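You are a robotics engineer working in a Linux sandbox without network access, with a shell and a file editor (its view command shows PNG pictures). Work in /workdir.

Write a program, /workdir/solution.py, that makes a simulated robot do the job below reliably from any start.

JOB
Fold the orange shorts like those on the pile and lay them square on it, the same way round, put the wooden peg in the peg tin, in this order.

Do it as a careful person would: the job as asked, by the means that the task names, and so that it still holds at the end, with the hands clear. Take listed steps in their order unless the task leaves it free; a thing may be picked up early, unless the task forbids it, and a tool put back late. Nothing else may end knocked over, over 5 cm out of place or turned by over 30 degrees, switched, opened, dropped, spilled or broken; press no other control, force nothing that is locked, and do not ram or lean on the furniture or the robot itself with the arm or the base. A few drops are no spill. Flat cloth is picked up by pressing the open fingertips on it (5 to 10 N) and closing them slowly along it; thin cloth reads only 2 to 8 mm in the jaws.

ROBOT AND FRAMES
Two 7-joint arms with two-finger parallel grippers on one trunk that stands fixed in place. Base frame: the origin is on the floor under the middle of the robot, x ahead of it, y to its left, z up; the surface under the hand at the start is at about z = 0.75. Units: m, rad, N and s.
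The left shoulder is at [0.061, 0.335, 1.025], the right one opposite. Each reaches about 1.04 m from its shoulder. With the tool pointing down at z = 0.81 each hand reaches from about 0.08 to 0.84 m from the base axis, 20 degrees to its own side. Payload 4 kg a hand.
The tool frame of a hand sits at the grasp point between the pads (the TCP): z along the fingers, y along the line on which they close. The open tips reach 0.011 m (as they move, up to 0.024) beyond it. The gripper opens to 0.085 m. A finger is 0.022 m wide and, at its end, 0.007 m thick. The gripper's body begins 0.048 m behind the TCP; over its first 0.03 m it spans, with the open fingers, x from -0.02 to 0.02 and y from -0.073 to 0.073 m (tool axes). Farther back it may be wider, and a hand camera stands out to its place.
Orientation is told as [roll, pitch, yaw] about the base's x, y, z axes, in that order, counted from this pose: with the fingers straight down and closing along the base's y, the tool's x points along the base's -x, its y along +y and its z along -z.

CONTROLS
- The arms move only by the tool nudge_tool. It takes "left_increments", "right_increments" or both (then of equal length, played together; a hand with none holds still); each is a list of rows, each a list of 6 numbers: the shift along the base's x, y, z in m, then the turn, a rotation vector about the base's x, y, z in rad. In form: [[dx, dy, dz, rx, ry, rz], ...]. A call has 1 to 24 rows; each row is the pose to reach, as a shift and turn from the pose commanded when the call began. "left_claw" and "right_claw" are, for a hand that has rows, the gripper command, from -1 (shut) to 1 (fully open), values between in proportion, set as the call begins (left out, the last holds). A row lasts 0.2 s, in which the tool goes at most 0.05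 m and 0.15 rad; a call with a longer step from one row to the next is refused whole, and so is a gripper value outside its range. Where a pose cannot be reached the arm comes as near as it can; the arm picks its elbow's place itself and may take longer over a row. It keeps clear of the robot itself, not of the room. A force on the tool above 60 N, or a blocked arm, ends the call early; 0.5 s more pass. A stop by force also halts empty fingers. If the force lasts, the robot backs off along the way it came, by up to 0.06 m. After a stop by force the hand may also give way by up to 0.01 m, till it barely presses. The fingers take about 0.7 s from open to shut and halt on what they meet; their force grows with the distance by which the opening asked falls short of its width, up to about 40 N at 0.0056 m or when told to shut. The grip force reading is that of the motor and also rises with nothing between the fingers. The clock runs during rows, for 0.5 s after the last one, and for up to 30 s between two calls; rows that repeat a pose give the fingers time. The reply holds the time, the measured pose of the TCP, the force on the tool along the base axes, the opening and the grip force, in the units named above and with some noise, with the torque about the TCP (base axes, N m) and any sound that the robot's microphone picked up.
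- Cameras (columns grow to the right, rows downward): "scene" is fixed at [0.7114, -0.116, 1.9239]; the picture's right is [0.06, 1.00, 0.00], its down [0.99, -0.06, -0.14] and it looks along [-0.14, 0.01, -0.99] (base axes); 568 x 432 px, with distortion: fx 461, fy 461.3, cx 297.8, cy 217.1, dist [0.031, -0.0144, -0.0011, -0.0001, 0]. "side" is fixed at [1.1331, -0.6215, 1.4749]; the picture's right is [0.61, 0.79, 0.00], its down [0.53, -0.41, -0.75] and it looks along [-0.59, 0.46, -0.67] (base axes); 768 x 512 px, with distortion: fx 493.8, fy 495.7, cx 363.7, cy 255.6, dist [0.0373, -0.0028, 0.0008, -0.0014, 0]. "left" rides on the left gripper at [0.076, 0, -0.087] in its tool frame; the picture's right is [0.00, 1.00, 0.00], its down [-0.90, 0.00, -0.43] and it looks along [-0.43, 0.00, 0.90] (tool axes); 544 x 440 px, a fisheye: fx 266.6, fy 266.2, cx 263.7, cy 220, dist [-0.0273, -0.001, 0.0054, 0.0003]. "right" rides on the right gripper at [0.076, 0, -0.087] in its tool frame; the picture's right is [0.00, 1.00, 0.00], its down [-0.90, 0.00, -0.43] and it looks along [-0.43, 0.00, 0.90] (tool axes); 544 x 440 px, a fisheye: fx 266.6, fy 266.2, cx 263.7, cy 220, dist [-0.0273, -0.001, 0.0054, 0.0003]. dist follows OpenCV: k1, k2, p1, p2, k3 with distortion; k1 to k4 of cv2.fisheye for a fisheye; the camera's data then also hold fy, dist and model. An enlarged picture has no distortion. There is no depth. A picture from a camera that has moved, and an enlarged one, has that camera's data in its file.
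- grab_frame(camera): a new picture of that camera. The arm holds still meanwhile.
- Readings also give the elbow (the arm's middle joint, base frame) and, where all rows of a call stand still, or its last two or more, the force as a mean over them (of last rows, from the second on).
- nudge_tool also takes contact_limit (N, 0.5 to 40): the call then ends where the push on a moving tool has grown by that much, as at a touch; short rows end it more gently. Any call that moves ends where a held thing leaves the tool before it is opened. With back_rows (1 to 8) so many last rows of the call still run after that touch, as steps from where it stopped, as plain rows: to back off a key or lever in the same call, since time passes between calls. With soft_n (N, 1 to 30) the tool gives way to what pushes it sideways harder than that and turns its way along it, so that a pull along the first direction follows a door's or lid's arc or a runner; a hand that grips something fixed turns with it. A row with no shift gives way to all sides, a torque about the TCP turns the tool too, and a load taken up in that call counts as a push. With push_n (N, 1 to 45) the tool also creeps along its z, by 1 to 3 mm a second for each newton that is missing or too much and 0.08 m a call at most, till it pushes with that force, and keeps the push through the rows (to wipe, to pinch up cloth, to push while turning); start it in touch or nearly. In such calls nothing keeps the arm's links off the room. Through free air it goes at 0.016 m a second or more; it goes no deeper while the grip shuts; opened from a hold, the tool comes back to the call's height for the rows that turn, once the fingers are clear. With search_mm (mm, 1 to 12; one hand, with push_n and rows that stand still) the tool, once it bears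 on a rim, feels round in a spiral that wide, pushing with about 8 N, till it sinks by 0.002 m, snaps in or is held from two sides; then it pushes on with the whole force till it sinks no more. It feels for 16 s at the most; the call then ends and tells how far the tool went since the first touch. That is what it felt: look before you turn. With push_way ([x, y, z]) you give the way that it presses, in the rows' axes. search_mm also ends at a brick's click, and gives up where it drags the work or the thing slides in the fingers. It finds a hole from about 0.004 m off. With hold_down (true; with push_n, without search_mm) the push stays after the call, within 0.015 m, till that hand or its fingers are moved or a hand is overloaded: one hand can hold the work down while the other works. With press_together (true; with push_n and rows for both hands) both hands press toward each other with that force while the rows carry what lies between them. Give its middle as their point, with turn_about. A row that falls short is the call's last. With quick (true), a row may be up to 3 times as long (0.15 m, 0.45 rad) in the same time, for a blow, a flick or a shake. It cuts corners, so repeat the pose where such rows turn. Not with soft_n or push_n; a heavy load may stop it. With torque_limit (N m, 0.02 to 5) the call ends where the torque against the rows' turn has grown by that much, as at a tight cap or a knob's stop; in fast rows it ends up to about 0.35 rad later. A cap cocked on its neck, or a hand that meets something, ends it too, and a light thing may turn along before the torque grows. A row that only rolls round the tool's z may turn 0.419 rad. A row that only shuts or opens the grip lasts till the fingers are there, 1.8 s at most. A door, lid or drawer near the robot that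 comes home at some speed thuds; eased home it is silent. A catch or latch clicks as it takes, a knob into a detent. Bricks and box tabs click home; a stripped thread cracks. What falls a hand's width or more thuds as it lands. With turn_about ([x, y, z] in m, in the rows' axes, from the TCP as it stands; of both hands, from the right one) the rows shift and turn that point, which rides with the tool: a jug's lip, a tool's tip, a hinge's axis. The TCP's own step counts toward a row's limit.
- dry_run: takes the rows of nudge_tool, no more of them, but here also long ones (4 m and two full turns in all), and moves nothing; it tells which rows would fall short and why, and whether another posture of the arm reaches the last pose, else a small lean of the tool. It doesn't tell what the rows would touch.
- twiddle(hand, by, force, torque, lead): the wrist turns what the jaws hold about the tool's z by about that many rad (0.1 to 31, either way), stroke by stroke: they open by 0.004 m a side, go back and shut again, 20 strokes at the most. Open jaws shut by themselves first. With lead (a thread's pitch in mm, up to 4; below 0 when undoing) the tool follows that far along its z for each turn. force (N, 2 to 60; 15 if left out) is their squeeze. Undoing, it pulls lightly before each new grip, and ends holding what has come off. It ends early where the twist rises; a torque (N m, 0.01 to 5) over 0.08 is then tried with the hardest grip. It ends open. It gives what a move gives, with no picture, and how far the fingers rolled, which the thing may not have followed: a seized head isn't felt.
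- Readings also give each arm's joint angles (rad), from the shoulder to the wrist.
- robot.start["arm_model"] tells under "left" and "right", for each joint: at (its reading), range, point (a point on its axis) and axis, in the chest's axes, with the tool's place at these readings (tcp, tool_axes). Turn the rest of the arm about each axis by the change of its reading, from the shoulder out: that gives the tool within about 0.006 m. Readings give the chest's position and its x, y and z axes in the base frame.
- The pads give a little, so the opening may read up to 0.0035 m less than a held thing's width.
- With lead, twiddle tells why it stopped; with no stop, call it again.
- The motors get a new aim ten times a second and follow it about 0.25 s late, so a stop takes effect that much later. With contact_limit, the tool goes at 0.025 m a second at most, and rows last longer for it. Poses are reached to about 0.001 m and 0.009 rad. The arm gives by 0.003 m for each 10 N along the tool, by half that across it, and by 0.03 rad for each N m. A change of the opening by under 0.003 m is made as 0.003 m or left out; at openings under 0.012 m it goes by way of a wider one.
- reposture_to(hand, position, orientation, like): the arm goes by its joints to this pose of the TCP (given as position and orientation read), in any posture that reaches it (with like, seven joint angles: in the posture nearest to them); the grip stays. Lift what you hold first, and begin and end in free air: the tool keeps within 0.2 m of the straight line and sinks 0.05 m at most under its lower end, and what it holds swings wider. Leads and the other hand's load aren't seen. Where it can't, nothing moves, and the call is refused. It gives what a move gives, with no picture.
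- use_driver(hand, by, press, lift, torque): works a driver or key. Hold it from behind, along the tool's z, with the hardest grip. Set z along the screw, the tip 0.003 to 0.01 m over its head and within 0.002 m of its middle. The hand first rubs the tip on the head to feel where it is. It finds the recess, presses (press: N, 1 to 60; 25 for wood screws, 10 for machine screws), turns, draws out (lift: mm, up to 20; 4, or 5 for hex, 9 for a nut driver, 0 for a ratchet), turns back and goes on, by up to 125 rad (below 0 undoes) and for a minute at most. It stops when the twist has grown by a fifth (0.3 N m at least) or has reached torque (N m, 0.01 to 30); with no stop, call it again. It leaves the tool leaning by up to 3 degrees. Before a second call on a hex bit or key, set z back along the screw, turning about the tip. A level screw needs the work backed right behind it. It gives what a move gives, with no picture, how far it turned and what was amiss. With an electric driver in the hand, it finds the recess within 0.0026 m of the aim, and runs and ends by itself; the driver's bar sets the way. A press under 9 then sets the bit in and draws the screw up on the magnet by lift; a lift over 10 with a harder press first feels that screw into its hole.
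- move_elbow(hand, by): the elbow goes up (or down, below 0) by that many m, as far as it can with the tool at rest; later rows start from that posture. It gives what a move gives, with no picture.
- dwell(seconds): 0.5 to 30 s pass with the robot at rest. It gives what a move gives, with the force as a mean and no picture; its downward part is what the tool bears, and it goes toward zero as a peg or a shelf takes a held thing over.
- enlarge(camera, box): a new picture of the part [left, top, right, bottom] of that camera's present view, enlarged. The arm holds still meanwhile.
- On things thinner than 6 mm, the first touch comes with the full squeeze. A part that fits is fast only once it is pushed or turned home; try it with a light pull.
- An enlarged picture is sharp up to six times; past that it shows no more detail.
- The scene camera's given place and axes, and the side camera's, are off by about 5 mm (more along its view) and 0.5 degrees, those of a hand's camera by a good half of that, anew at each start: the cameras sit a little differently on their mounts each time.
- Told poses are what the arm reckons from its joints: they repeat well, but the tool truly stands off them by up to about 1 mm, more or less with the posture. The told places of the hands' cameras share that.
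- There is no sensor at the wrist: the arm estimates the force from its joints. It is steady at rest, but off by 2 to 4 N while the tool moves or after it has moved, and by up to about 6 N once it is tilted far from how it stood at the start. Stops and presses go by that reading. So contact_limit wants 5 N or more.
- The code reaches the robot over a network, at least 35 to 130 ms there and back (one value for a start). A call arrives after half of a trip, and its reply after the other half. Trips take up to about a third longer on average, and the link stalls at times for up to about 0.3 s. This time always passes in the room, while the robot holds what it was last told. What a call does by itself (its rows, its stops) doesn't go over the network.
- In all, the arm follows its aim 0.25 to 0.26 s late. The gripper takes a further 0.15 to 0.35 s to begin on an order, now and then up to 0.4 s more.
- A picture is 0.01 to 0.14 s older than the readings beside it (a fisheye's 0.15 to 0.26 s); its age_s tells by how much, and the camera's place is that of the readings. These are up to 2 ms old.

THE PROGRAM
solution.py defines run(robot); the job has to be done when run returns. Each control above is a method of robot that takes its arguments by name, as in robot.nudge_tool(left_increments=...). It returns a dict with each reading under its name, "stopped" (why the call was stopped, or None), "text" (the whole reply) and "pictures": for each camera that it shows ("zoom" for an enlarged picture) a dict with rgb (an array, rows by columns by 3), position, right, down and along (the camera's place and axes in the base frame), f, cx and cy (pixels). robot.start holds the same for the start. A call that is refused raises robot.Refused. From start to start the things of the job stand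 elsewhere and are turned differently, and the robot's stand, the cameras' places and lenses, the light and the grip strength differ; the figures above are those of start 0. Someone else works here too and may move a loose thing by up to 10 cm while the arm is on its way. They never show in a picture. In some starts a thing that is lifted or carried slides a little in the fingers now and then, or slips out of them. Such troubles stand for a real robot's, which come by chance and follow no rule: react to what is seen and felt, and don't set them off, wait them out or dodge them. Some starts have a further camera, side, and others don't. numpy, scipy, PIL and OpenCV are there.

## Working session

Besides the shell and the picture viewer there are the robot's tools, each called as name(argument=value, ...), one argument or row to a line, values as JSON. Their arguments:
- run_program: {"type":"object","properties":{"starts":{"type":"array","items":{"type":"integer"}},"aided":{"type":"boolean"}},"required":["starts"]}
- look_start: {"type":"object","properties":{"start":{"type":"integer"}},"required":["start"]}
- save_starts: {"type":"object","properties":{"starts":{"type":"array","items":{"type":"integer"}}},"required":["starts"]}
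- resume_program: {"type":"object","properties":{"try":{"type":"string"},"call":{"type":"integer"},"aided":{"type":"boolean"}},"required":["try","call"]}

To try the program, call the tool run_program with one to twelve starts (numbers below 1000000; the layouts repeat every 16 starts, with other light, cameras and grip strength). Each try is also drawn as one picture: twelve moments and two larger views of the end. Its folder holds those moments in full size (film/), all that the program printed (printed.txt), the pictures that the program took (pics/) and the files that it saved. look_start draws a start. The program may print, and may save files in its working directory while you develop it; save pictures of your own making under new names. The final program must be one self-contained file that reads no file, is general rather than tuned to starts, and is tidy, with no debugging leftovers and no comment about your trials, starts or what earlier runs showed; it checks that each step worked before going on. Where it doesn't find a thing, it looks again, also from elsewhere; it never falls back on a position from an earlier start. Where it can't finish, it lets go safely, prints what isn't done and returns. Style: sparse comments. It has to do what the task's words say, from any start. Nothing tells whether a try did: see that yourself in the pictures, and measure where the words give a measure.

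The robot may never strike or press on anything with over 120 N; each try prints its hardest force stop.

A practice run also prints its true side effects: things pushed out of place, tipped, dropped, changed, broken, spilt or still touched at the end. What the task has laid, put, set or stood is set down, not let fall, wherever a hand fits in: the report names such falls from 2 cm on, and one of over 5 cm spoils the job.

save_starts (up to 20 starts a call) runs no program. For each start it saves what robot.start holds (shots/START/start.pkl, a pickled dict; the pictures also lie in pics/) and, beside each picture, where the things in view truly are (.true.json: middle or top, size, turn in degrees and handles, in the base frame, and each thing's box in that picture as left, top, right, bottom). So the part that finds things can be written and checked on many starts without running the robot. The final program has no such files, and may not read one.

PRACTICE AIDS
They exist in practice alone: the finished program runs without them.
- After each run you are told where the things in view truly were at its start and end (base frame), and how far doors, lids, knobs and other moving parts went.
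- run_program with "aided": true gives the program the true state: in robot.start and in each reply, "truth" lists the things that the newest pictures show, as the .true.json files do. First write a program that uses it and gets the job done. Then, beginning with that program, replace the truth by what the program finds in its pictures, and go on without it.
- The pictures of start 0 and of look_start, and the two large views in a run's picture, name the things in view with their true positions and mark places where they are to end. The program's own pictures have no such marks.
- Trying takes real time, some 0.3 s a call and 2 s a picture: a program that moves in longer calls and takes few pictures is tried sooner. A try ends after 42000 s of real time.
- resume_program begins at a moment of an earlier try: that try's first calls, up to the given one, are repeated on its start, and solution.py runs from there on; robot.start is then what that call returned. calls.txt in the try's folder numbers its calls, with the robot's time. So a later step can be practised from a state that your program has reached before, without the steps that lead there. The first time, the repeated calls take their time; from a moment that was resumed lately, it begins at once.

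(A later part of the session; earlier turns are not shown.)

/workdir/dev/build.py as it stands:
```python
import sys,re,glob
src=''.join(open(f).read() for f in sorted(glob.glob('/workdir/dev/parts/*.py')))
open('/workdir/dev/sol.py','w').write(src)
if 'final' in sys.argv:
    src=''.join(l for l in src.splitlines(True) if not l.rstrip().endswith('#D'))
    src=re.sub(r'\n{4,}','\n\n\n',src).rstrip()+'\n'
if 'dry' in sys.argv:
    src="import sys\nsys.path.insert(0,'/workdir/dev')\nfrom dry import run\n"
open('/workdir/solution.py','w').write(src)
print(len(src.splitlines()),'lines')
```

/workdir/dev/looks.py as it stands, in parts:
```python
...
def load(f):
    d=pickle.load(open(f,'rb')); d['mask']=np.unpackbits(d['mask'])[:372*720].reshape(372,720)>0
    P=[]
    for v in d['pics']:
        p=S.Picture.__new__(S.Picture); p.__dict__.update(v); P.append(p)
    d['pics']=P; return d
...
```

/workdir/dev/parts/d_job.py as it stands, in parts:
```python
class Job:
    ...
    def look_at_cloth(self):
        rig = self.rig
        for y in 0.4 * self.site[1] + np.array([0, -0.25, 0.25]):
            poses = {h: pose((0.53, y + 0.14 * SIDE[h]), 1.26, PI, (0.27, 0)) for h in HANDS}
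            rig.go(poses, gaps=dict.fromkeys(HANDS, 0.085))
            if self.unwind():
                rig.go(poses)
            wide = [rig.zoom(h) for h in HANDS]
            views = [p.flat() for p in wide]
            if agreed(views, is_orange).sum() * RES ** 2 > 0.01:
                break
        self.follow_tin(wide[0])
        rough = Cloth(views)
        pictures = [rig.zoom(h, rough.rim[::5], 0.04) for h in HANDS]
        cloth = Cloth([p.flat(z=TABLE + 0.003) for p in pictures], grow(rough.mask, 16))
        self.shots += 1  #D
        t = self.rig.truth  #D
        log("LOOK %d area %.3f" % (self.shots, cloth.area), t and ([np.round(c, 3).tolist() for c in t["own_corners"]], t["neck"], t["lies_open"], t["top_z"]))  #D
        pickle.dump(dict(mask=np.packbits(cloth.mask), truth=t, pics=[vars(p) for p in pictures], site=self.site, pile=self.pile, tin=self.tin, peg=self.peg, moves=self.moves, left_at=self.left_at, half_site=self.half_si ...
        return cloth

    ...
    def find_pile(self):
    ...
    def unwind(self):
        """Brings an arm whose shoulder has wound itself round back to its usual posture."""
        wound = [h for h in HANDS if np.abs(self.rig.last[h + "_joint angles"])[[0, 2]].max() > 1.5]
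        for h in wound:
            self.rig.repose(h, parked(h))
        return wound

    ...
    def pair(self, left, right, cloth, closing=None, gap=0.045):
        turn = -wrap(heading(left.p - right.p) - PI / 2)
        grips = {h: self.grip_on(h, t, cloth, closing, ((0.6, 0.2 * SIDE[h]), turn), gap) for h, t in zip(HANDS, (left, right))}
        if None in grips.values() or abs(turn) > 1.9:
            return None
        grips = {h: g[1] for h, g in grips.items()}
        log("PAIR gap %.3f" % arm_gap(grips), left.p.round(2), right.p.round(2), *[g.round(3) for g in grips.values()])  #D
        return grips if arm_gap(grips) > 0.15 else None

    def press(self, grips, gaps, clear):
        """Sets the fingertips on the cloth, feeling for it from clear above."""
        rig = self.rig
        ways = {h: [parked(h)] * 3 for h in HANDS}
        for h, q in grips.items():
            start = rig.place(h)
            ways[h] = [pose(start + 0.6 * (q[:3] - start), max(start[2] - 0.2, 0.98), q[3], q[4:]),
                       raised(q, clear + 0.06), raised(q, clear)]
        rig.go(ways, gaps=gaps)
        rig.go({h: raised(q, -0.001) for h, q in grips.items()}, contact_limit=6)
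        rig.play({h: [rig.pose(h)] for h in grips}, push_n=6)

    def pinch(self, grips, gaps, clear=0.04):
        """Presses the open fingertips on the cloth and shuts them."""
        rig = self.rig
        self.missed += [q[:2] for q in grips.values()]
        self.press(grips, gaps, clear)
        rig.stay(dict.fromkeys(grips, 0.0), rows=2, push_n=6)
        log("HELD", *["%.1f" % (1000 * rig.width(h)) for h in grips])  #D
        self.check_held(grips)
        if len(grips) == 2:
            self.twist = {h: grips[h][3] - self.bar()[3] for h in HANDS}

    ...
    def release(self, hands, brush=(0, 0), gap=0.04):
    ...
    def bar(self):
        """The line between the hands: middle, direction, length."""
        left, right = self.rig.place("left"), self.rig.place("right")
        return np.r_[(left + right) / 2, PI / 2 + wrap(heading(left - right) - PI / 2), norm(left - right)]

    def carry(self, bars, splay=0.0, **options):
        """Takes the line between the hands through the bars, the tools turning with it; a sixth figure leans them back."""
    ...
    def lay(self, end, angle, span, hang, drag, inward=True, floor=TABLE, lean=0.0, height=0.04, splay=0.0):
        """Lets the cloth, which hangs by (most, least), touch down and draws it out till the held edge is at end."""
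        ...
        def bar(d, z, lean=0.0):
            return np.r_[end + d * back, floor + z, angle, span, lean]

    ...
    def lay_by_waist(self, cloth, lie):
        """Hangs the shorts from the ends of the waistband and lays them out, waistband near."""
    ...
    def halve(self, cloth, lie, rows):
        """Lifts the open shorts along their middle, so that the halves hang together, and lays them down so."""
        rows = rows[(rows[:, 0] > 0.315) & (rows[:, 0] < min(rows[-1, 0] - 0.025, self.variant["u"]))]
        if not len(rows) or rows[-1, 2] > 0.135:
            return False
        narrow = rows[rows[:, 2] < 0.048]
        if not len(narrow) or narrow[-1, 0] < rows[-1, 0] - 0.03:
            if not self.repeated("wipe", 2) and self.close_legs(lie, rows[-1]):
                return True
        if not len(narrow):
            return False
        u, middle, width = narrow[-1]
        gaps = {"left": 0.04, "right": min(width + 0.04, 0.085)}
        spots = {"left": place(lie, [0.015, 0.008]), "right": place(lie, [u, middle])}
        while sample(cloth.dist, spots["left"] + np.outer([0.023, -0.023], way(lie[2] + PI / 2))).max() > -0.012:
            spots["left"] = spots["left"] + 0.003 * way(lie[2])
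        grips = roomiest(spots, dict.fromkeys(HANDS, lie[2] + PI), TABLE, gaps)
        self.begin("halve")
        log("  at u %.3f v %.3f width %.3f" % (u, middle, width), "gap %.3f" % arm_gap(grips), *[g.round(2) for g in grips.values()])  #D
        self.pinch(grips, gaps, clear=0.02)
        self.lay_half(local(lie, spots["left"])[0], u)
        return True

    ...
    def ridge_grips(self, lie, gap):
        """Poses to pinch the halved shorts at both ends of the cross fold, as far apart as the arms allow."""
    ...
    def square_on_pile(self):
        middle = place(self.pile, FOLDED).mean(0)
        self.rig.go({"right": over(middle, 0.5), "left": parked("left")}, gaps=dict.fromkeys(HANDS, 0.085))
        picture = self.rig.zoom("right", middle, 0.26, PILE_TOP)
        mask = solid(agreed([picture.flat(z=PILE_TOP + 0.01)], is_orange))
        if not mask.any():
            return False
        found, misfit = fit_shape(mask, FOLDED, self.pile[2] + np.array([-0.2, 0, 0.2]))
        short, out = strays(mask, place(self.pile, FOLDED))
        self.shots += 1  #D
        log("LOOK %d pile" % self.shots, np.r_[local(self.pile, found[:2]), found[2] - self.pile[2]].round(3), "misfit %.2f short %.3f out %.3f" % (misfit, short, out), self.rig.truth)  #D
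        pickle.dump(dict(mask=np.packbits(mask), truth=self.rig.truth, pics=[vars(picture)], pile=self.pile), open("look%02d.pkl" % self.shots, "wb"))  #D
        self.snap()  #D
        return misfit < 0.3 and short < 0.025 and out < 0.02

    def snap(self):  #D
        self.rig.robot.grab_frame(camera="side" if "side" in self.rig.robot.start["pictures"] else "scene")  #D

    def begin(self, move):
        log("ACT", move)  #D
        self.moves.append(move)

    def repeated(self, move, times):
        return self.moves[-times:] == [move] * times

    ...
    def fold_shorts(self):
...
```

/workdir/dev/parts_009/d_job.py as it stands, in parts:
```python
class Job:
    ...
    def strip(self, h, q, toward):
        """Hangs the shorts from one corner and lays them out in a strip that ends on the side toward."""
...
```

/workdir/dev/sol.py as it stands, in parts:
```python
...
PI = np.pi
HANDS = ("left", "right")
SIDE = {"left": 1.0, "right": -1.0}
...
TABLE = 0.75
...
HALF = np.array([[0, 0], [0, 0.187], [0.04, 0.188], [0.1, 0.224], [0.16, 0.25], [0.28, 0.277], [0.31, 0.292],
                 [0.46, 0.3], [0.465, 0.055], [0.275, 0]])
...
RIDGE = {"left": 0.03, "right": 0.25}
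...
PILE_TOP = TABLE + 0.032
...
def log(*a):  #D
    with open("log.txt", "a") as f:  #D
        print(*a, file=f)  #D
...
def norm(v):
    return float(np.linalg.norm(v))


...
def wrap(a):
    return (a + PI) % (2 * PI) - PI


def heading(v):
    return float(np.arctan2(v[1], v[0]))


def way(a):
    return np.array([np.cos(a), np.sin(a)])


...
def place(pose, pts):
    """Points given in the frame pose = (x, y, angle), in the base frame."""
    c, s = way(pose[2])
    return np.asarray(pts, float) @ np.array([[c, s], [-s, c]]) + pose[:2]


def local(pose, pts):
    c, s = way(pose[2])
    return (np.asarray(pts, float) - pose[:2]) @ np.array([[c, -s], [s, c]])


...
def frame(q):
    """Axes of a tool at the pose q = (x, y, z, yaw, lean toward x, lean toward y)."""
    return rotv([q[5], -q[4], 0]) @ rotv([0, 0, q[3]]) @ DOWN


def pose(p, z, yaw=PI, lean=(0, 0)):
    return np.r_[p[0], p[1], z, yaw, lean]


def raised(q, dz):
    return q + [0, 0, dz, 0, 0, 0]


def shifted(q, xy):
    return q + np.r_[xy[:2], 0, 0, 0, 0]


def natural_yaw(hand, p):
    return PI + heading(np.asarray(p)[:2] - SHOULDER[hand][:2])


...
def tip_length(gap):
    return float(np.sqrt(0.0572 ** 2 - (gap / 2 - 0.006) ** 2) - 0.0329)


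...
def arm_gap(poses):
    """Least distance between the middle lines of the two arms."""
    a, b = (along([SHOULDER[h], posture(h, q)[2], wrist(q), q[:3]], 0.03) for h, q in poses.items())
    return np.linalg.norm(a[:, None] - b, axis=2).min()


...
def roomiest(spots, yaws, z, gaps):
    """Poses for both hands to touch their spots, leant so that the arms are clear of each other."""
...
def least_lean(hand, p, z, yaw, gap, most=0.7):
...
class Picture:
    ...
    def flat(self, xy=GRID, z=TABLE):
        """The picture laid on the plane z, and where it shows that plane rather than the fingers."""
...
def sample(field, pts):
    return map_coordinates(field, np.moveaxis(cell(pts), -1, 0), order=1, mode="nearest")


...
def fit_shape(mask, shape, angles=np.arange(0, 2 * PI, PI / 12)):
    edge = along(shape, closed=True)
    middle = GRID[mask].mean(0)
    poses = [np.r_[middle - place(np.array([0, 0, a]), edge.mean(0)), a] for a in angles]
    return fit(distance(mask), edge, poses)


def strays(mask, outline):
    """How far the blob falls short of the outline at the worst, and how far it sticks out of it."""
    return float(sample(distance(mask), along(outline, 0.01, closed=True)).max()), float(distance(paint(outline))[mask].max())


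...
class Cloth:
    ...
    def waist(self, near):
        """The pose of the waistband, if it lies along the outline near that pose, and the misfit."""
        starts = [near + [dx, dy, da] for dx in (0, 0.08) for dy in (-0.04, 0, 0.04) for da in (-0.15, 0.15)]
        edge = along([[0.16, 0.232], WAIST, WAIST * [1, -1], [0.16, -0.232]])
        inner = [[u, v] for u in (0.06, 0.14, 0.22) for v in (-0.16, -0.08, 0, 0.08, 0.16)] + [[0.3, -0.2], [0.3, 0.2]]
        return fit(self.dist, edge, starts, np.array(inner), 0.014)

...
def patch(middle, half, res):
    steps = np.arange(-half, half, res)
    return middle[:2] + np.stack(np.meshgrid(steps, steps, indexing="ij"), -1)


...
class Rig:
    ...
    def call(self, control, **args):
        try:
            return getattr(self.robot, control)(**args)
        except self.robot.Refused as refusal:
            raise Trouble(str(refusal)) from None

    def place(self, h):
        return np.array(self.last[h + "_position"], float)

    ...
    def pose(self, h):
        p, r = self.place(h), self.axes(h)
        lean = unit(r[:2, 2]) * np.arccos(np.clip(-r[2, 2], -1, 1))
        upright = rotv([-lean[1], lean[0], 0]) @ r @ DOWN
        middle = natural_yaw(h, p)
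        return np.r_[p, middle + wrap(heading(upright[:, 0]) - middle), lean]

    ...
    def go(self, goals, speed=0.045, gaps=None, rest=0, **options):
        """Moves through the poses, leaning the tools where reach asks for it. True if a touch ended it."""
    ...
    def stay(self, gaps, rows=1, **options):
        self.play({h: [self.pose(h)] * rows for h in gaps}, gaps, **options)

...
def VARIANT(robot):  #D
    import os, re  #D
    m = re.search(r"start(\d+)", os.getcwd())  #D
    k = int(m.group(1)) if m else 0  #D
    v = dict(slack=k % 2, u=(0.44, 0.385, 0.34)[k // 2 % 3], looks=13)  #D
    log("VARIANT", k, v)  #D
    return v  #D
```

View /tmp/hang.png

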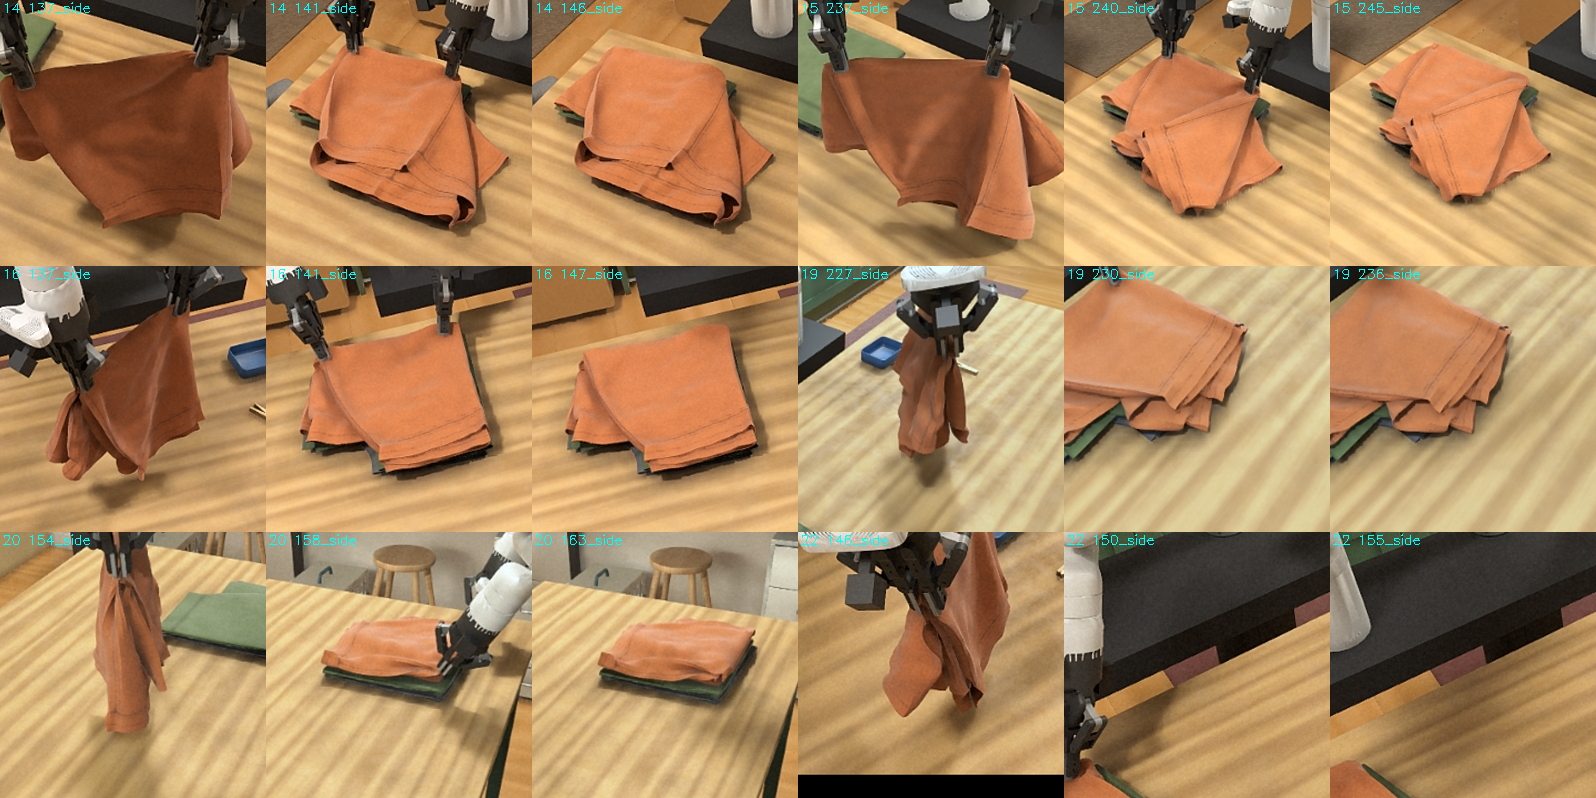

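View /tmp/s.png

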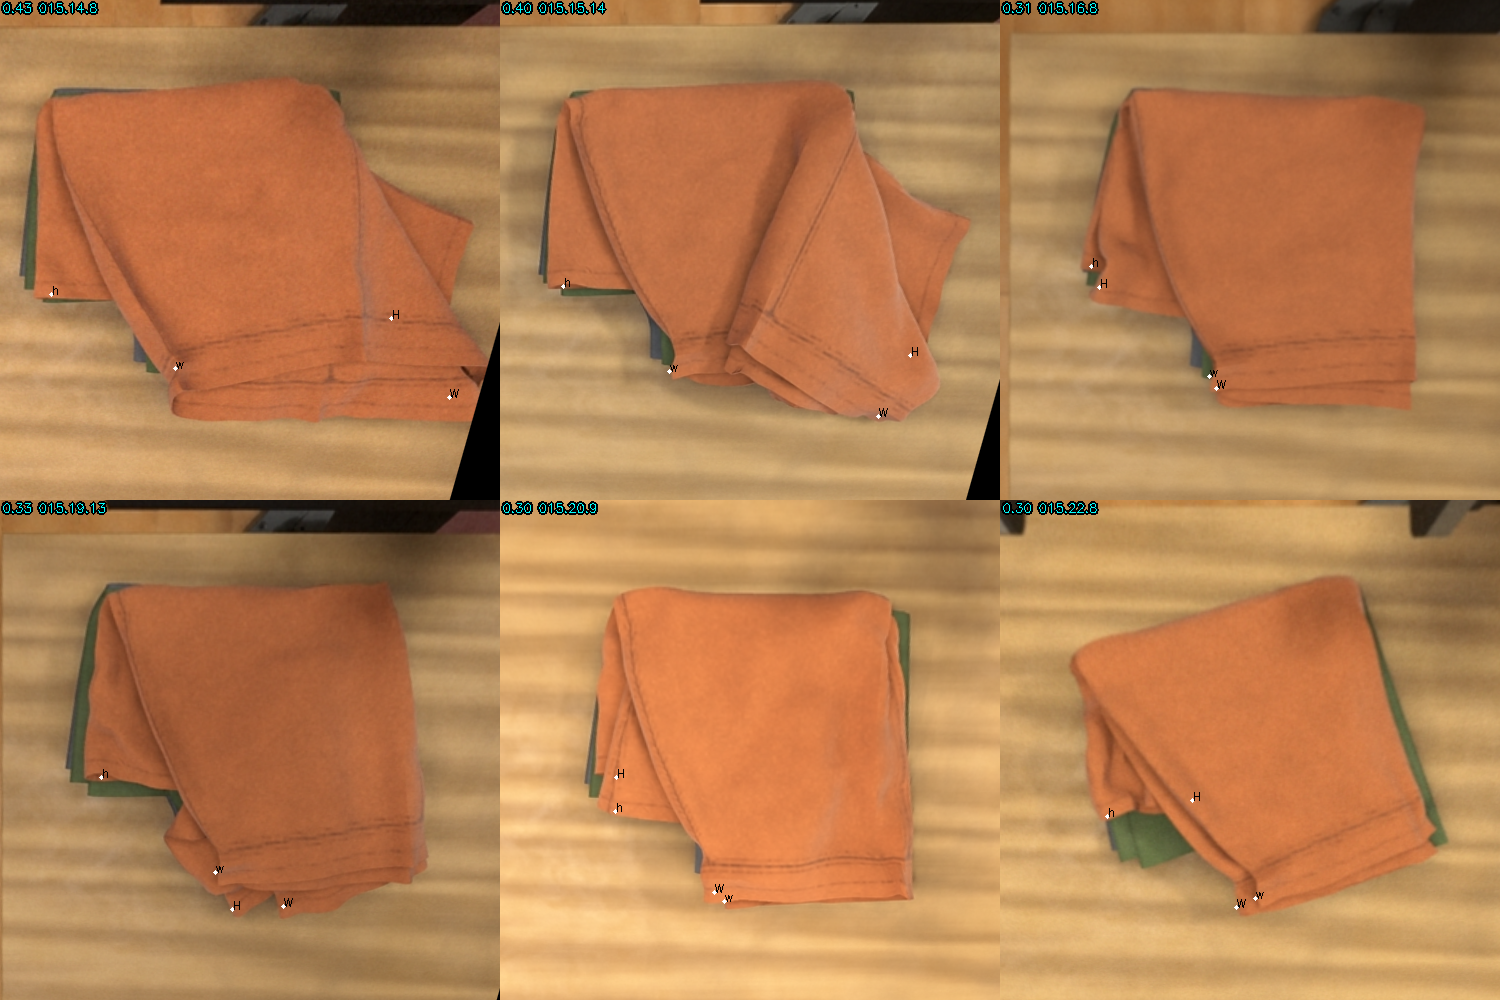

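```bash
cd /workdir && grep -h "^LOOK [0-9]* pile" runs/015_start{16,20,22}/log.txt; ls shots | head -30; python3 - <<'EOF'
import json,glob
for k in (0,4,6):
    for f in sorted(glob.glob(f'/workdir/shots/{k}/pics/*scene.true.json')):
        d=json.load(open(f))
        for t in (d if isinstance(d,list) else d.get('things',d)): print(k,t)
EOF
cat runs/015_start20/printed.txt; awk '/^  n/{print $1,$2,$3,$4}' runs/011_start11/log.txt | head -30
```

```text
LOOK 8 pile [-0.007 -0.002  0.037] misfit 0.23 short 0.012 out 0.021 {'name': 'orange walking shorts', 'centre': [0.477, -0.451, 0.792], 'corners': [[0.637, -0.326, 0.8], [0.366, -0.314, 0.804], [0.352, -0.584, 0.793], [0.538, -0.614, 0.803]], 'top_z': 0.818, 'own_corners': [[0.53, -0.618, 0.793], [0.509, -0.626, 0.793], [0.619, -0.508, 0.806], [0.631, -0.501, 0.785]], 'lies_open': 0.31, 'neck': [0.637, -0.326, 0.8]}
LOOK 9 pile [-0.009 -0.009  0.041] misfit 0.29 short 0.019 out 0.019 {'name': 'orange walking shorts', 'centre': [0.525, -0.28, 0.796], 'corners': [[0.591, -0.437, 0.783], [0.677, -0.145, 0.793], [0.401, -0.173, 0.807], [0.401, -0.417, 0.794]], 'top_z': 0.822, 'own_corners': [[0.562, -0.424, 0.784], [0.597, -0.425, 0.786], [0.686, -0.316, 0.787], [0.677, -0.326, 0.803]], 'lies_open': 0.3, 'neck': [0.673, -0.152, 0.809]}
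LOOK 8 pile [ 0.    -0.001 -0.074] misfit 0.24 short 0.050 out 0.017 {'name': 'orange walking shorts', 'centre': [0.51, -0.493, 0.795], 'corners': [[0.679, -0.51, 0.788], [0.62, -0.323, 0.791], [0.363, -0.411, 0.791], [0.449, -0.666, 0.802]], 'top_z': 0.825, 'own_corners': [[0.572, -0.554, 0.792], [0.588, -0.639, 0.793], [0.67, -0.491, 0.801], [0.679, -0.51, 0.788]], 'lies_open': 0.3, 'neck': [0.625, -0.331, 0.787]}
0
1
10
11
12
13
14
15
2
3
4
5
6
7
8
9
0 {'name': 'orange walking shorts', 'centre': [0.82, -0.479, 0.778], 'corners': [[0.929, -0.594, 0.782], [0.872, -0.32, 0.774], [0.768, -0.307, 0.792], [0.778, -0.581, 0.767]], 'top_z': 0.838, 'own_corners': [[0.859, -0.497, 0.751], [0.842, -0.406, 0.751], [0.854, -0.391, 0.794], [0.89, -0.514, 0.76]], 'lies_open': 0.22, 'neck': [0.82, -0.395, 0.801], 'box': [75, 293, 219, 399]}
0 {'name': 'wooden peg', 'centre': [0.573, 0.29, 0.755], 'size': [0.072, 0.018, 0.01], 'yaw': 28.0, 'tilt': 0, 'foot_top_z': [0.75, 0.76], 'box': [438, 209, 460, 236]}
0 {'name': 'peg tin', 'top': [0.43, 0.338, 0.754], 'size': [0.094, 0.069], 'yaw': 90.0}
0 {'name': 'folded shorts', 'centre': [0.483, -0.472, 0.774], 'size': [0.317, 0.278, 0.016], 'yaw': -93.0, 'tilt': 0, 'foot_top_z': [0.766, 0.782], 'box': [83, 151, 208, 261]}
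0 {'name': 'folded shorts', 'centre': [0.463, -0.481, 0.758], 'size': [0.317, 0.278, 0.016], 'yaw': -95.0, 'tilt': 0, 'foot_top_z': [0.747, 0.768], 'box': [83, 149, 201, 261]}
0 {'name': 'peg tin', 'centre': [0.43, 0.338, 0.765], 'size': [0.1, 0.075, 0.03], 'yaw': 90.0, 'tilt': 0, 'foot_top_z': [0.75, 0.78], 'box': [441, 149, 486, 182]}
4 {'name': 'orange walking shorts', 'centre': [0.537, 0.026, 0.782], 'corners': [[0.632, -0.046, 0.792], [0.621, 0.125, 0.758], [0.45, 0.144, 0.76], [0.496, -0.087, 0.753]], 'top_z': 0.859, 'own_corners': [[0.592, 0.006, 0.751], [0.575, 0.135, 0.751], [0.457, 0.147, 0.752], [0.441, -0.004, 0.753]], 'lies_open': 0.18, 'neck': [0.512, 0.103, 0.752], 'box': [79, 184, 231, 308]}
4 {'name': 'wooden peg', 'centre': [0.572, 0.423, 0.755], 'size': [0.072, 0.018, 0.01], 'yaw': -163.0, 'tilt': 0, 'foot_top_z': [0.75, 0.76], 'box': [327, 340, 343, 385]}
4 {'name': 'peg tin', 'top': [0.39, 0.439, 0.754], 'size': [0.094, 0.069], 'yaw': -64.0}
4 {'name': 'peg tin', 'centre': [0.39, 0.439, 0.765], 'size': [0.1, 0.075, 0.03], 'yaw': -64.0, 'tilt': 0, 'foot_top_z': [0.75, 0.78], 'box': [362, 250, 421, 296]}
6 {'name': 'orange walking shorts', 'centre': [0.537, -0.124, 0.782], 'corners': [[0.632, -0.196, 0.792], [0.621, -0.025, 0.758], [0.45, -0.006, 0.76], [0.496, -0.237, 0.753]], 'top_z': 0.859, 'own_corners': [[0.592, -0.144, 0.751], [0.575, -0.015, 0.751], [0.457, -0.003, 0.752], [0.441, -0.154, 0.753]], 'lies_open': 0.18, 'neck': [0.512, -0.047, 0.752], 'box': [162, 144, 284, 250]}
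6 {'name': 'wooden peg', 'centre': [0.587, 0.269, 0.755], 'size': [0.072, 0.018, 0.01], 'yaw': -84.0, 'tilt': 0, 'foot_top_z': [0.75, 0.76], 'box': [294, 339, 322, 370]}
6 {'name': 'peg tin', 'top': [0.45, 0.227, 0.754], 'size': [0.094, 0.069], 'yaw': -80.0}
6 {'name': 'peg tin', 'centre': [0.45, 0.227, 0.765], 'size': [0.1, 0.075, 0.03], 'yaw': -80.0, 'tilt': 0, 'foot_top_z': [0.75, 0.78], 'box': [320, 272, 375, 327]}awk: fatal: cannot open file `runs/011_start11/log.txt' for reading: No such file or directory
```

```bash
cd /workdir && cat > dev/t18.py <<'EOF'
import sys,re; sys.path.insert(0,'/workdir/dev')
import numpy as np,cv2,looks,sol as S
ims=[]
for s,k,tag in ((12,7,'BAD'),(13,12,'BAD'),(15,6,'BAD'),(20,7,'BAD'),(14,6,''),(15,12,''),(16,6,''),(17,7,''),(17,12,''),(18,6,''),(18,11,''),(19,11,''),(21,6,''),(22,6,'')):
    d=looks.load(f'/workdir/runs/015_start{s}/look{k:02d}.pkl')
    L=open(f'/workdir/runs/015_start{s}/log.txt').read().split(f'LOOK {k} ')[1].split('HELD')[0].strip().split('\n')[-1].split()
    tcp=np.array([float(x) for x in L[L.index('l')+1:L.index('l')+4]])
    A=open(f'/workdir/runs/015_start{s}/log.txt').read().split(f'LOOK {k} ')[1]; q=np.array(re.search(r'gap \S+ \[([^\]]*)\]',A).group(1).split(),float)
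    tip=tcp+0.024*S.frame(q)[:,2]; c=tip[:2]
    xy=S.patch(c,0.08,0.0004)[100:300]
    v=[p.flat(xy,0.755) for p in d['pics']]; im=np.ascontiguousarray(max(v,key=lambda r:r[1].sum())[0][...,::-1])
    im=np.clip((im.astype(float)-im.mean((0,1)))*2+im.mean((0,1)),0,255).astype(np.uint8)
    px=lambda p:(int((p[1]-c[1])/0.0004+200),int((p[0]-c[0])/0.0004+100))
    for sg in (1,-1): cv2.rectangle(im,px(c+[-0.011,sg*0.02]),px(c+[0.011,sg*0.027]),(255,255,255),1)
    n=d['truth']['neck']; cv2.circle(im,px(n),3,(255,0,0),-1)
    cv2.putText(im,f'{s}.{k} {tag} z{n[2]} tipz{tip[2]:.3f}',(2,12),0,0.45,(0,0,0),1); ims.append(im)
ims+=[ims[0]*0]*(-len(ims)%4); cv2.imwrite('/tmp/s.png',np.vstack([np.hstack(ims[i:i+4]) for i in range(0,len(ims),4)]))
EOF
python3 dev/t18.py
```

```text
(no output)
```

View /tmp/s.png

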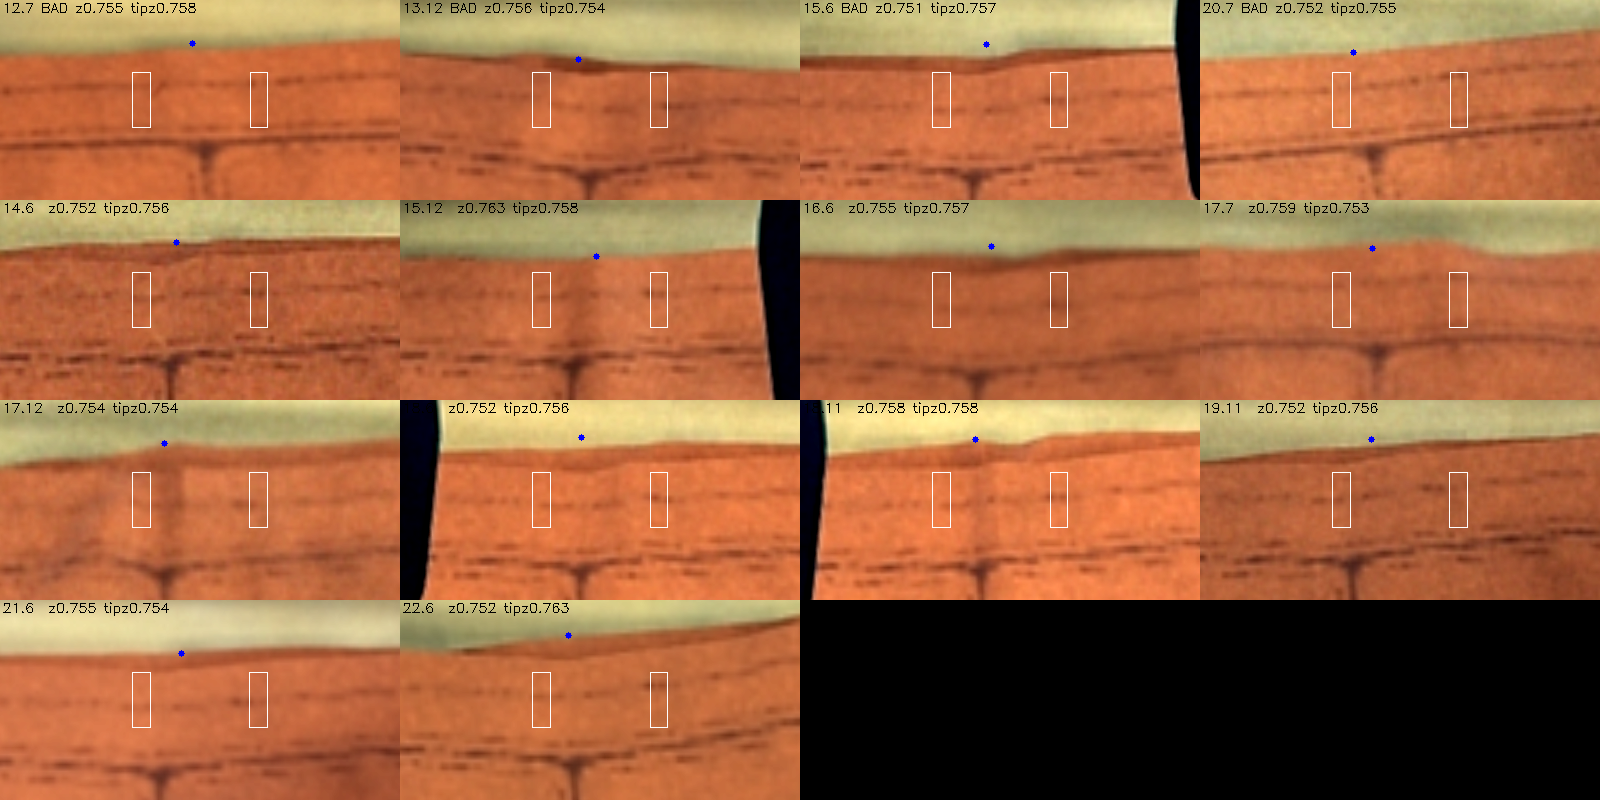

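```bash
cd /workdir && cp -r dev/parts dev/parts_015 && python3 - <<'EOF'
import re
f='/workdir/dev/parts/d_job.py'; s=open(f).read()
s=s.replace('''    def press(self, grips, gaps, clear):''','''    def press(self, grips, gaps, clear, force=6):''')
s=s.replace('''for h in grips}, push_n=6)

    def pinch(self, grips, gaps, clear=0.04):''','''for h in grips}, push_n=force)

    def pinch(self, grips, gaps, clear=0.04, force=6):''')
s=s.replace('''        self.press(grips, gaps, clear)
        rig.stay(dict.fromkeys(grips, 0.0), rows=2, push_n=6)''','''        self.press(grips, gaps, clear, force)
        rig.stay(dict.fromkeys(grips, 0.0), rows=2, push_n=force)''')
open(f,'w').write(s)
EOF
cat > dev/exp1.py <<'EOF'
import sys,os,re,pickle; sys.path.insert(0,'/workdir/dev')
from sol import *
import sol
KINDS=[(0.04,6),(0.08,6),(0.04,11),(0.08,11)]
class Done(Exception): pass
class Exp(Job):
    def __init__(s,robot):
        super().__init__(robot); m=re.search(r"start(\d+)",os.getcwd()); s.k=int(m.group(1)) if m else 0
        if s.k>23: s.variant['slack']=0
        s.variant['u']=(0.41,0.38)[s.k%2]; s.variant['looks']=26; s.n=0; s.stage=0; s.lie=None; s.halves=0
    def peek(s,hands,tag):
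        for h in hands:
            r=s.rig.call("enlarge",camera=h,box=[174,150,354,330]); cv2.imwrite("t_%s_%s.png"%(tag,h[0]),np.asarray(r["pictures"]["zoom"]["rgb"])[...,::-1])
    def probe(s,grips,gap,force,what):
        s.n+=1; rig=s.rig; tag="%02d_%s_%d_%d"%(s.n,what,gap*1000,force); s.begin("test")
        s.press(grips,dict.fromkeys(grips,gap),0.025,force)
        rig.stay(dict.fromkeys(grips,0.0),rows=2,push_n=force); w=[rig.width(h) for h in grips]
        s.peek(grips,tag+"_a"); low={h:rig.pose(h) for h in grips}
        rig.go({h:raised(q,0.07) for h,q in low.items()},speed=0.035,rest=1); s.peek(grips,tag+"_b")
        log("TEST",tag,*["%.1f>%.1f"%(1000*a,1000*rig.width(h)) for a,h in zip(w,grips)])
        rig.go({h:raised(q,0.012) for h,q in low.items()}); rig.stay(dict.fromkeys(grips,0.05)); rig.go({h:raised(q,0.12) for h,q in low.items()})
    def edge(s,cloth,lie,p,d):
        p=place(lie,p); d=way(lie[2]+d)
        for t in np.arange(0,0.3,0.002):
            if sample(cloth.dist,(p+t*d)[None])[0]>0: break
        return p+t*d,d
    def edge_grip(s,h,cloth,lie,p,d,gap,depth=0.018):
        e,dv=s.edge(cloth,lie,p,d); c=e-depth*dv; side=way(lie[2]+d+PI/2)
        for _ in range(12):
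            if sample(cloth.dist,c+np.outer([1,-1],side)*(gap/2+0.003)).max()<-0.011: break
            c=c-0.003*dv
        m=natural_yaw(h,c); return least_lean(h,c,TABLE,m+wrap(lie[2]+d+PI-m),gap)
    def hem_round(s,cloth,lie,v):
        gap,force=KINDS[(s.k+s.n+(s.n>2))%4]
        g={h:s.edge_grip(h,cloth,lie,[0.36,SIDE[h]*v],0,gap) for h in HANDS}; g={h:q for h,q in g.items() if q is not None}
        if g: s.probe(g,gap,force,"hem")
    def straddle(s,cloth,lie):
        g={}; gap=0.07; tilt=(0.0,0.06)[s.k%2]
        for h in HANDS:
            e,dv=s.edge(cloth,lie,[0.1,0.11*SIDE[h]],PI); c=e-0.02*dv
            g[h]=pose(c,TABLE+tip_length(gap)+0.003,lie[2]+PI+SIDE[h]*PI/2,-tilt*dv)
        s.probe(g,gap,9,"str%d"%(s.k%2))
    def halve(s,cloth,lie,rows):
        if s.stage<2:
            s.stage+=1
            for v in (0.215,0.135):
                s.hem_round(cloth,lie,v); cloth=s.look_at_cloth()
            if s.stage==2:
                s.straddle(cloth,lie); cloth=s.look_at_cloth()
            s.missed=[]
            s.lay_by_waist(cloth,cloth.waist(lie)[0]); return True
        rows=rows[(rows[:,0]>0.315)&(rows[:,0]<min(rows[-1,0]-0.025,s.variant["u"]))]
        if not len(rows) or rows[-1,2]>0.135: return False
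        narrow=rows[rows[:,2]<0.03]
        if not len(narrow) or narrow[-1,0]<rows[-1,0]-0.02:
            if not s.repeated("wipe",2) and s.close_legs(lie,rows[-1]+[0,0,0]): return True
        if not len(narrow): narrow=rows[rows[:,2]<0.045]
        if not len(narrow): return False
        u,middle,width=narrow[-1]; gl=0.075
        gaps={"left":gl,"right":0.085}
        spots={"left":place(lie,[0.015,0.004]),"right":place(lie,[u,middle])}
        while sample(cloth.dist,spots["left"]+np.outer([1,-1],way(lie[2]+PI/2))*(gl/2+0.003)).max()>-0.016: spots["left"]=spots["left"]+0.003*way(lie[2])
        grips=roomiest(spots,dict.fromkeys(HANDS,lie[2]+PI),TABLE,gaps); s.begin("halve"); s.halves+=1
        log("  at u %.3f v %.3f width %.3f"%(u,middle,width),"gap %.3f"%arm_gap(grips),*[g.round(2) for g in grips.values()])
        s.pinch(grips,gaps,clear=0.02,force=10); s.n+=1
        s.peek(HANDS,"%02d_halve_a"%s.n); s.rig.go({h:raised(s.rig.pose(h),0.07) for h in HANDS},speed=0.035); s.peek(HANDS,"%02d_halve_b"%s.n)
        s.lay_half(local(lie,spots["left"])[0],u); return True
    def close_legs(s,lie,row):
        u,middle,width=row; sg=1 if middle>0 else -1
        start=place(lie,[u,middle+sg*(width/2+0.03)]); shift=-sg*(width-0.006)*way(lie[2]+PI/2)
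        q=least_lean("right",start,TABLE,lie[2]+PI,0.02)
        if q is None: return False
        s.begin("wipe"); s.press({"right":q},{"right":0.02},0.015)
        s.rig.go({"right":shifted(s.rig.pose("right"),shift)},speed=0.015,push_n=6); s.rig.go({"right":raised(s.rig.pose("right"),0.08)}); return True
    def lay_half(s,waist,legs):
        now,site=s.bar(),s.half_site
        ends=place(site,[[waist,0.025],[legs,0.02+0.29*max(legs-0.275,0)]]); span=norm(ends[0]-ends[1])
        s.carry([np.r_[now[:2],0.95,now[3],span],np.r_[now[:2],1.1,now[3],span],np.r_[0.66,now[1],1.12,2.2,span]]); s.snap()
        s.lay(ends.mean(0),heading(ends[0]-ends[1]),span,(0.25,0.168),0.07,lean=0.6)
        s.release(HANDS,-0.055*way(site[2]+PI/2))
    def lay_on_pile(s,lie):
        s.find_pile(); s.unwind(); gap=(0.08,0.065)[s.k//2%2]
        RIDGE.update(left=0.03,right=0.238)
        grips=s.ridge_grips(lie,gap); s.begin("pile")
        log("  at","gap %.3f"%arm_gap(grips),*[g.round(2) for g in grips.values()])
        s.pinch(grips,dict.fromkeys(HANDS,gap),clear=0.02,force=11); s.n+=1
        s.peek(HANDS,"%02d_pile%d_a"%(s.n,gap*1000)); s.rig.go({h:raised(s.rig.pose(h),0.07) for h in HANDS},speed=0.035); s.peek(HANDS,"%02d_pile%d_b"%(s.n,gap*1000))
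        now=s.bar(); span=RIDGE["right"]-RIDGE["left"]+0.003; angle=s.pile[2]+PI/2; deep=(gap-0.05)/2
        s.carry([np.r_[now[:2],0.92,now[3],span],np.r_[now[:2],1.1,(now[3]+angle)/2,span]],0.2,speed=0.035); s.snap()
        end=place(s.pile,[0.011+deep,-(RIDGE["left"]+RIDGE["right"])/2])
        s.lay(end,angle,span,(0.26-deep,0.18-deep),0.06,floor=PILE_TOP,lean=0.55,height=0.048,splay=0.2); s.snap()
        s.release(HANDS,-(0.04+deep)*way(s.pile[2])); s.square_on_pile(); raise Done
    def advance(s,cloth):
        if s.moves[-1]=="halve":
            lie,misfit=fit_shape(cloth.mask,HALF,s.half_site[2]+np.array([-0.2,0,0.2]))
            short,out=strays(cloth.mask,place(lie,HALF))
            log("HALF",lie.round(3),"misfit %.2f short %.3f out %.3f"%(misfit,short,out),"off",local(s.half_site,lie[:2]).round(3))
            if misfit<0.3 and out<0.04: return s.lay_on_pile(lie)
            for u in (0.272,0.38):
                gap,force=KINDS[(s.k+s.n)%4]
                q=s.edge_grip("right",cloth,lie,[u,0.15],PI/2,gap,0.035)
                if q is not None: s.probe({"right":q},gap,force,"four")
                cloth=s.look_at_cloth()
            raise Done
        if s.stage==0 and s.shots>11: raise Done
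        super().advance(cloth)
def run(robot):
    job=Exp(robot)
    try: job.fold_shorts()
    except (Done,Trouble): pass
EOF
python3 dev/build.py; cat dev/fake2.py
```

```text
1252 lines
import sys,os,pickle,json,glob,time,numpy as np,cv2
from scipy.spatial.transform import Rotation as Rot
sys.path.insert(0,'/workdir/dev')
import sol as S
PILES={1:(0.312,-0.248,0.341),4:(0.40,-0.15,0.0),6:(0.36,-0.399,0.333),7:(0.496,-0.131,-0.158),8:(0.387,-0.239,0.051),9:(0.346,-0.292,0.228)}
def layout(s):
    th={}
    for f in glob.glob(f'/workdir/shots/{s}/pics/*.true.json'):
        for t in json.load(open(f))['things']:
            if t['name']!='folded shorts' or t['centre'][2]>0.77: th[t['name']]=t
    if s in PILES: pile=np.array(PILES[s])
    else:
        t=th['folded shorts']; a=np.radians(t['yaw']+90); pile=np.r_[np.array(t['centre'][:2])-S.place(np.array([0,0,a]),[0.139,-0.1585]),a]
    return pile,np.r_[(th['peg tin'].get('top') or th['peg tin']['centre'])[:2],np.radians(th['peg tin']['yaw'])],np.r_[th['wooden peg']['centre'][:2],np.radians(th['wooden peg']['yaw'])],th['orange walking shorts']
BOX=np.array([[1,1],[1,-1],[-1,-1],[-1,1]])
class Fake:
    class Refused(Exception): pass
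    def __init__(s,i):
        s.start=pickle.load(open(f'/workdir/shots/{i}/start.pkl','rb')); s.st=dict(s.start); s.st['text']=''
        s.pile,s.tin,s.peg,t=layout(i); s.set(np.array(t['centre'][:2])+0.12*np.array([S.way(a)*(1+0.25*(k%2)) for k,a in enumerate(np.arange(8)*np.pi/4)]),[[0,0]]*4); s.tight=[]; s.span=0.6; s.what=''
    def set(s,poly,corners,z=0.752): s.cloth=poly; s.z=z; s.truth=dict(own_corners=[list(c)+[0.75] for c in corners],neck=0,lies_open=0,top_z=0)
    def nudge_tool(s,**k):
        s.st=dict(s.st); s.st['stopped']=None; P={}
        for h in S.HANDS:
            p0=np.array(s.st[h+'_position']); r0=Rot.from_euler('xyz',s.st[h+'_orientation'])
            rows=np.array(k.get(h+'_increments',[[0]*6]),float); assert len(rows)<=24
            if h+'_increments' in k:
                n=len(rows); assert np.linalg.norm(np.diff(np.r_[[np.zeros(3)],rows[:,:3]],axis=0),axis=1).max()<=0.05
                if 'contact_limit' in k and len(k)==3 and abs(rows[-1,2])<1e-3:
                    d=np.linalg.norm(np.array(s.st0['left'])-s.st0['right']); rows=rows*np.clip((s.span-d)/2/np.linalg.norm(rows[-1,:3]),0,1); s.st['stopped']='force'
            P[h]=[]
            for r in rows:
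                s.st[h+'_position']=list(p0+r[:3]); s.st[h+'_orientation']=list((Rot.from_rotvec(r[3:])*r0).as_euler('xyz'))
                g=S.Rig(s); g.last=s.st; P[h].append(g.pose(h))
            rooms=[S.posture(h,q)[0] for q in P[h]]
            if min(rooms)<0.02: s.tight.append((s.what,h,round(min(rooms),2),P[h][np.argmin(rooms)].round(2).tolist()))
            if h+'_claw' in k: s.st[h+'_gripper_width']=max(0.015 if s.what=='take_peg' else 0.004,(k[h+'_claw']+1)*0.0425)
        s.forward({h:P[h] for h in S.HANDS if h+'_increments' in k},k)
        gaps=[S.arm_gap({h:P[h][min(i,len(P[h])-1)] for h in S.HANDS}) for i in range(0,n,2)]
        if min(gaps)<0.15: s.tight.append((s.what,'gap',round(min(gaps),3)))
        s.st0={h:s.st[h+'_position'] for h in S.HANDS}
        s.st['clock']+=0.5+0.2*n
        return s.st
    def reposture_to(s,hand,position,orientation,like):
        s.st=dict(s.st); s.st[hand+'_position']=position; s.st[hand+'_orientation']=orientation; return s.st
    def forward(s,P,k): pass
    def grab_frame(s,camera): return {}
    def dwell(s,seconds): return s.st
    def enlarge(s,camera,box):
        R=Rot.from_euler('xyz',s.st[camera+'_orientation']).as_matrix()@S.DOWN
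        p=np.array(s.st[camera+'_position'])+R@[0.076,0,-0.087]; ax=np.array([[0,1,0],[-0.9028,0,-0.43],[-0.43,0,0.9028]])@R.T
        c=(np.array([[box[i],box[j]] for i in (0,2) for j in (1,3)])-[263.7,220])/266.5; t=np.linalg.norm(c,axis=1,keepdims=True); c=np.clip(c/t*np.tan(np.minimum(t*(1+.027*t*t),1.4)),-2.14,2.14)
        lo,hi=c.min(0),c.max(0); f=544/(hi-lo).max(); cc=272-f*(lo+hi)/2
        im=np.full((544,544,3),(215,175,120),np.uint8)
        for poly,z,col in [(S.place(s.pile,S.FOLDED),0.782,(110,125,80)),(S.place(s.tin,BOX*(0.05,0.038)),0.778,(60,95,150)),(S.place(s.peg,BOX*(0.036,0.008)),0.757,(250,225,160)),(s.cloth,s.z,(205,120,75))]:
            v=(np.c_[poly,np.full(len(poly),z)]-p)@ax.T; cv2.fillPoly(im,[np.round((v[:,:2]/np.maximum(v[:,2:],0.02)*f+cc)*16).astype(np.int32)],col,cv2.LINE_AA,4)
        im=np.clip(im+np.random.normal(0,1.5,im.shape),0,255).astype(np.uint8)
        return {'pictures':{'zoom':dict(rgb=im,position=p+R@[0.005,-0.003,0],right=ax[0],down=ax[1],along=ax[2],f=f,cx=cc[0],cy=cc[1])},'truth':[s.truth]}
def hook(name,after=None):
    f=getattr(S.Job,name)
    if hasattr(f,'orig'): f=f.orig
    def g(self,*a,**k):
        self.rig.robot.what=name; out=f(self,*a,**k)
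        if after: after(self,self.rig.robot,*a)
        return out
    g.orig=f; setattr(S.Job,name,g)
def a_strip(j,r,h):
    e=j.rig.place(h)[:2]; r.n=getattr(r,'n',0)+1; o=e-[0,(0.64 if r.n>1 else 0.45)*S.SIDE[h]]; m=(e+o)/2
    r.set(np.array([e,m+[0.12,0],o,m-[0.12,0]]),[o,m,e,m]); r.span=0.62
def a_out(j,r,g,c):
    L,R=j.rig.place('left')[:2]+[0.04,0],j.rig.place('right')[:2]+[0.04,0]; r.m=getattr(r,'m',0)+1
    if r.m==1:
        T=R+[-0.43,0.14]; P=np.array([L,R,R+[-0.25,0],T,T+[0.08,0.25],T+[0.26,0.2],L+[-0.2,-0.15]])
        if r.mirror: P[:,1]=L[1]+R[1]-P[:,1]
        r.set(P,[L,T,R,(L+R)/2]); r.span=0.66
    else:
        M=(L+R)/2; r.set(np.array([L,M+[-0.185,0],R,M+[-0.3,-0.245],M+[-0.46,-0.187],M+[-0.46,0.187],M+[-0.3,0.245]]),[L,R,M+[-0.46,-0.187],M+[-0.46,0.187]]); r.span=0.33
def flat(r,lie,v=0.055):
    P=S.WHOLE.copy(); P[7,1]=v; P[9,1]=-v
    c=S.place(lie,P); r.set(c,[c[4],c[8],c[-1],c[0]])
def hooks():
    hook('lay_strip',a_strip); hook('lay_by_ends',a_out); hook('lay_by_waist',lambda j,r,g,c:flat(r,j.site)); hook('close_legs',lambda j,r,*a:flat(r,j.site,0.012)); hook('halve')
    hook('lay_half',lambda j,r,*a:r.set(S.place(j.half_site,S.HALF),[[0,0]]*4)); hook('lay_on_pile',lambda j,r,lie:r.set(S.place(j.pile,S.FOLDED),[[0,0]]*4,0.792)); hook('take_peg'); hook('survey'); hook('look_at_cloth'); hook('spread'); hook('put_peg')
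    hook('set_peg',lambda j,r,z:setattr(r,'peg',r.tin))
if __name__=='__main__':
    hooks(); ims=[]
    for i in map(int,sys.argv[1:]):
        d=f'/tmp/fk/start{i}'; os.makedirs(d,exist_ok=True); os.chdir(d); open('log.txt','w')
        r=Fake(i); r.mirror=i%2; pg=r.peg; t=time.time(); keep=[]; J=S.Job; S.Job=lambda robot:keep.append(J(robot)) or keep[0]; S.run(r); S.Job=J; j=keep[0]
        L=open('log.txt').read().split('\n')
        print(i,'clock %.0f cpu %.0f'%(r.st['clock'],time.time()-t),' | '.join(l[:44] if l.startswith(('SITE','TROUBLE')) else l.split()[1] for l in L if l.startswith(('SITE','TROUBLE','ACT'))))
        for x in r.tight: print('    ',x)
        im=np.full((240,320,3),235,np.uint8); px=lambda P:np.int32((np.array(P)[:,::-1]-[-0.7,0.1])*240)
        for P,c in ((S.place(r.pile,S.FOLDED),(60,140,60)),(S.place(j.site,S.WHOLE),(70,130,230)),(S.place(r.tin,BOX*(0.05,0.038)),(200,80,30)),(S.place(pg,BOX*(0.036,0.009)),(0,0,0))): cv2.fillPoly(im,[px(P)],c)
        cv2.polylines(im,[px(S.place(j.half_site,S.HALF))],True,(0,0,160),2); cv2.putText(im,str(i),(3,14),0,0.5,(0,0,0)); ims.append(im)
    ims+=[ims[0]*0]*(-len(ims)%4); cv2.imwrite('/tmp/sites%s.png'%sys.argv[1],np.vstack([np.hstack(ims[i:i+4]) for i in range(0,len(ims),4)]))
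```

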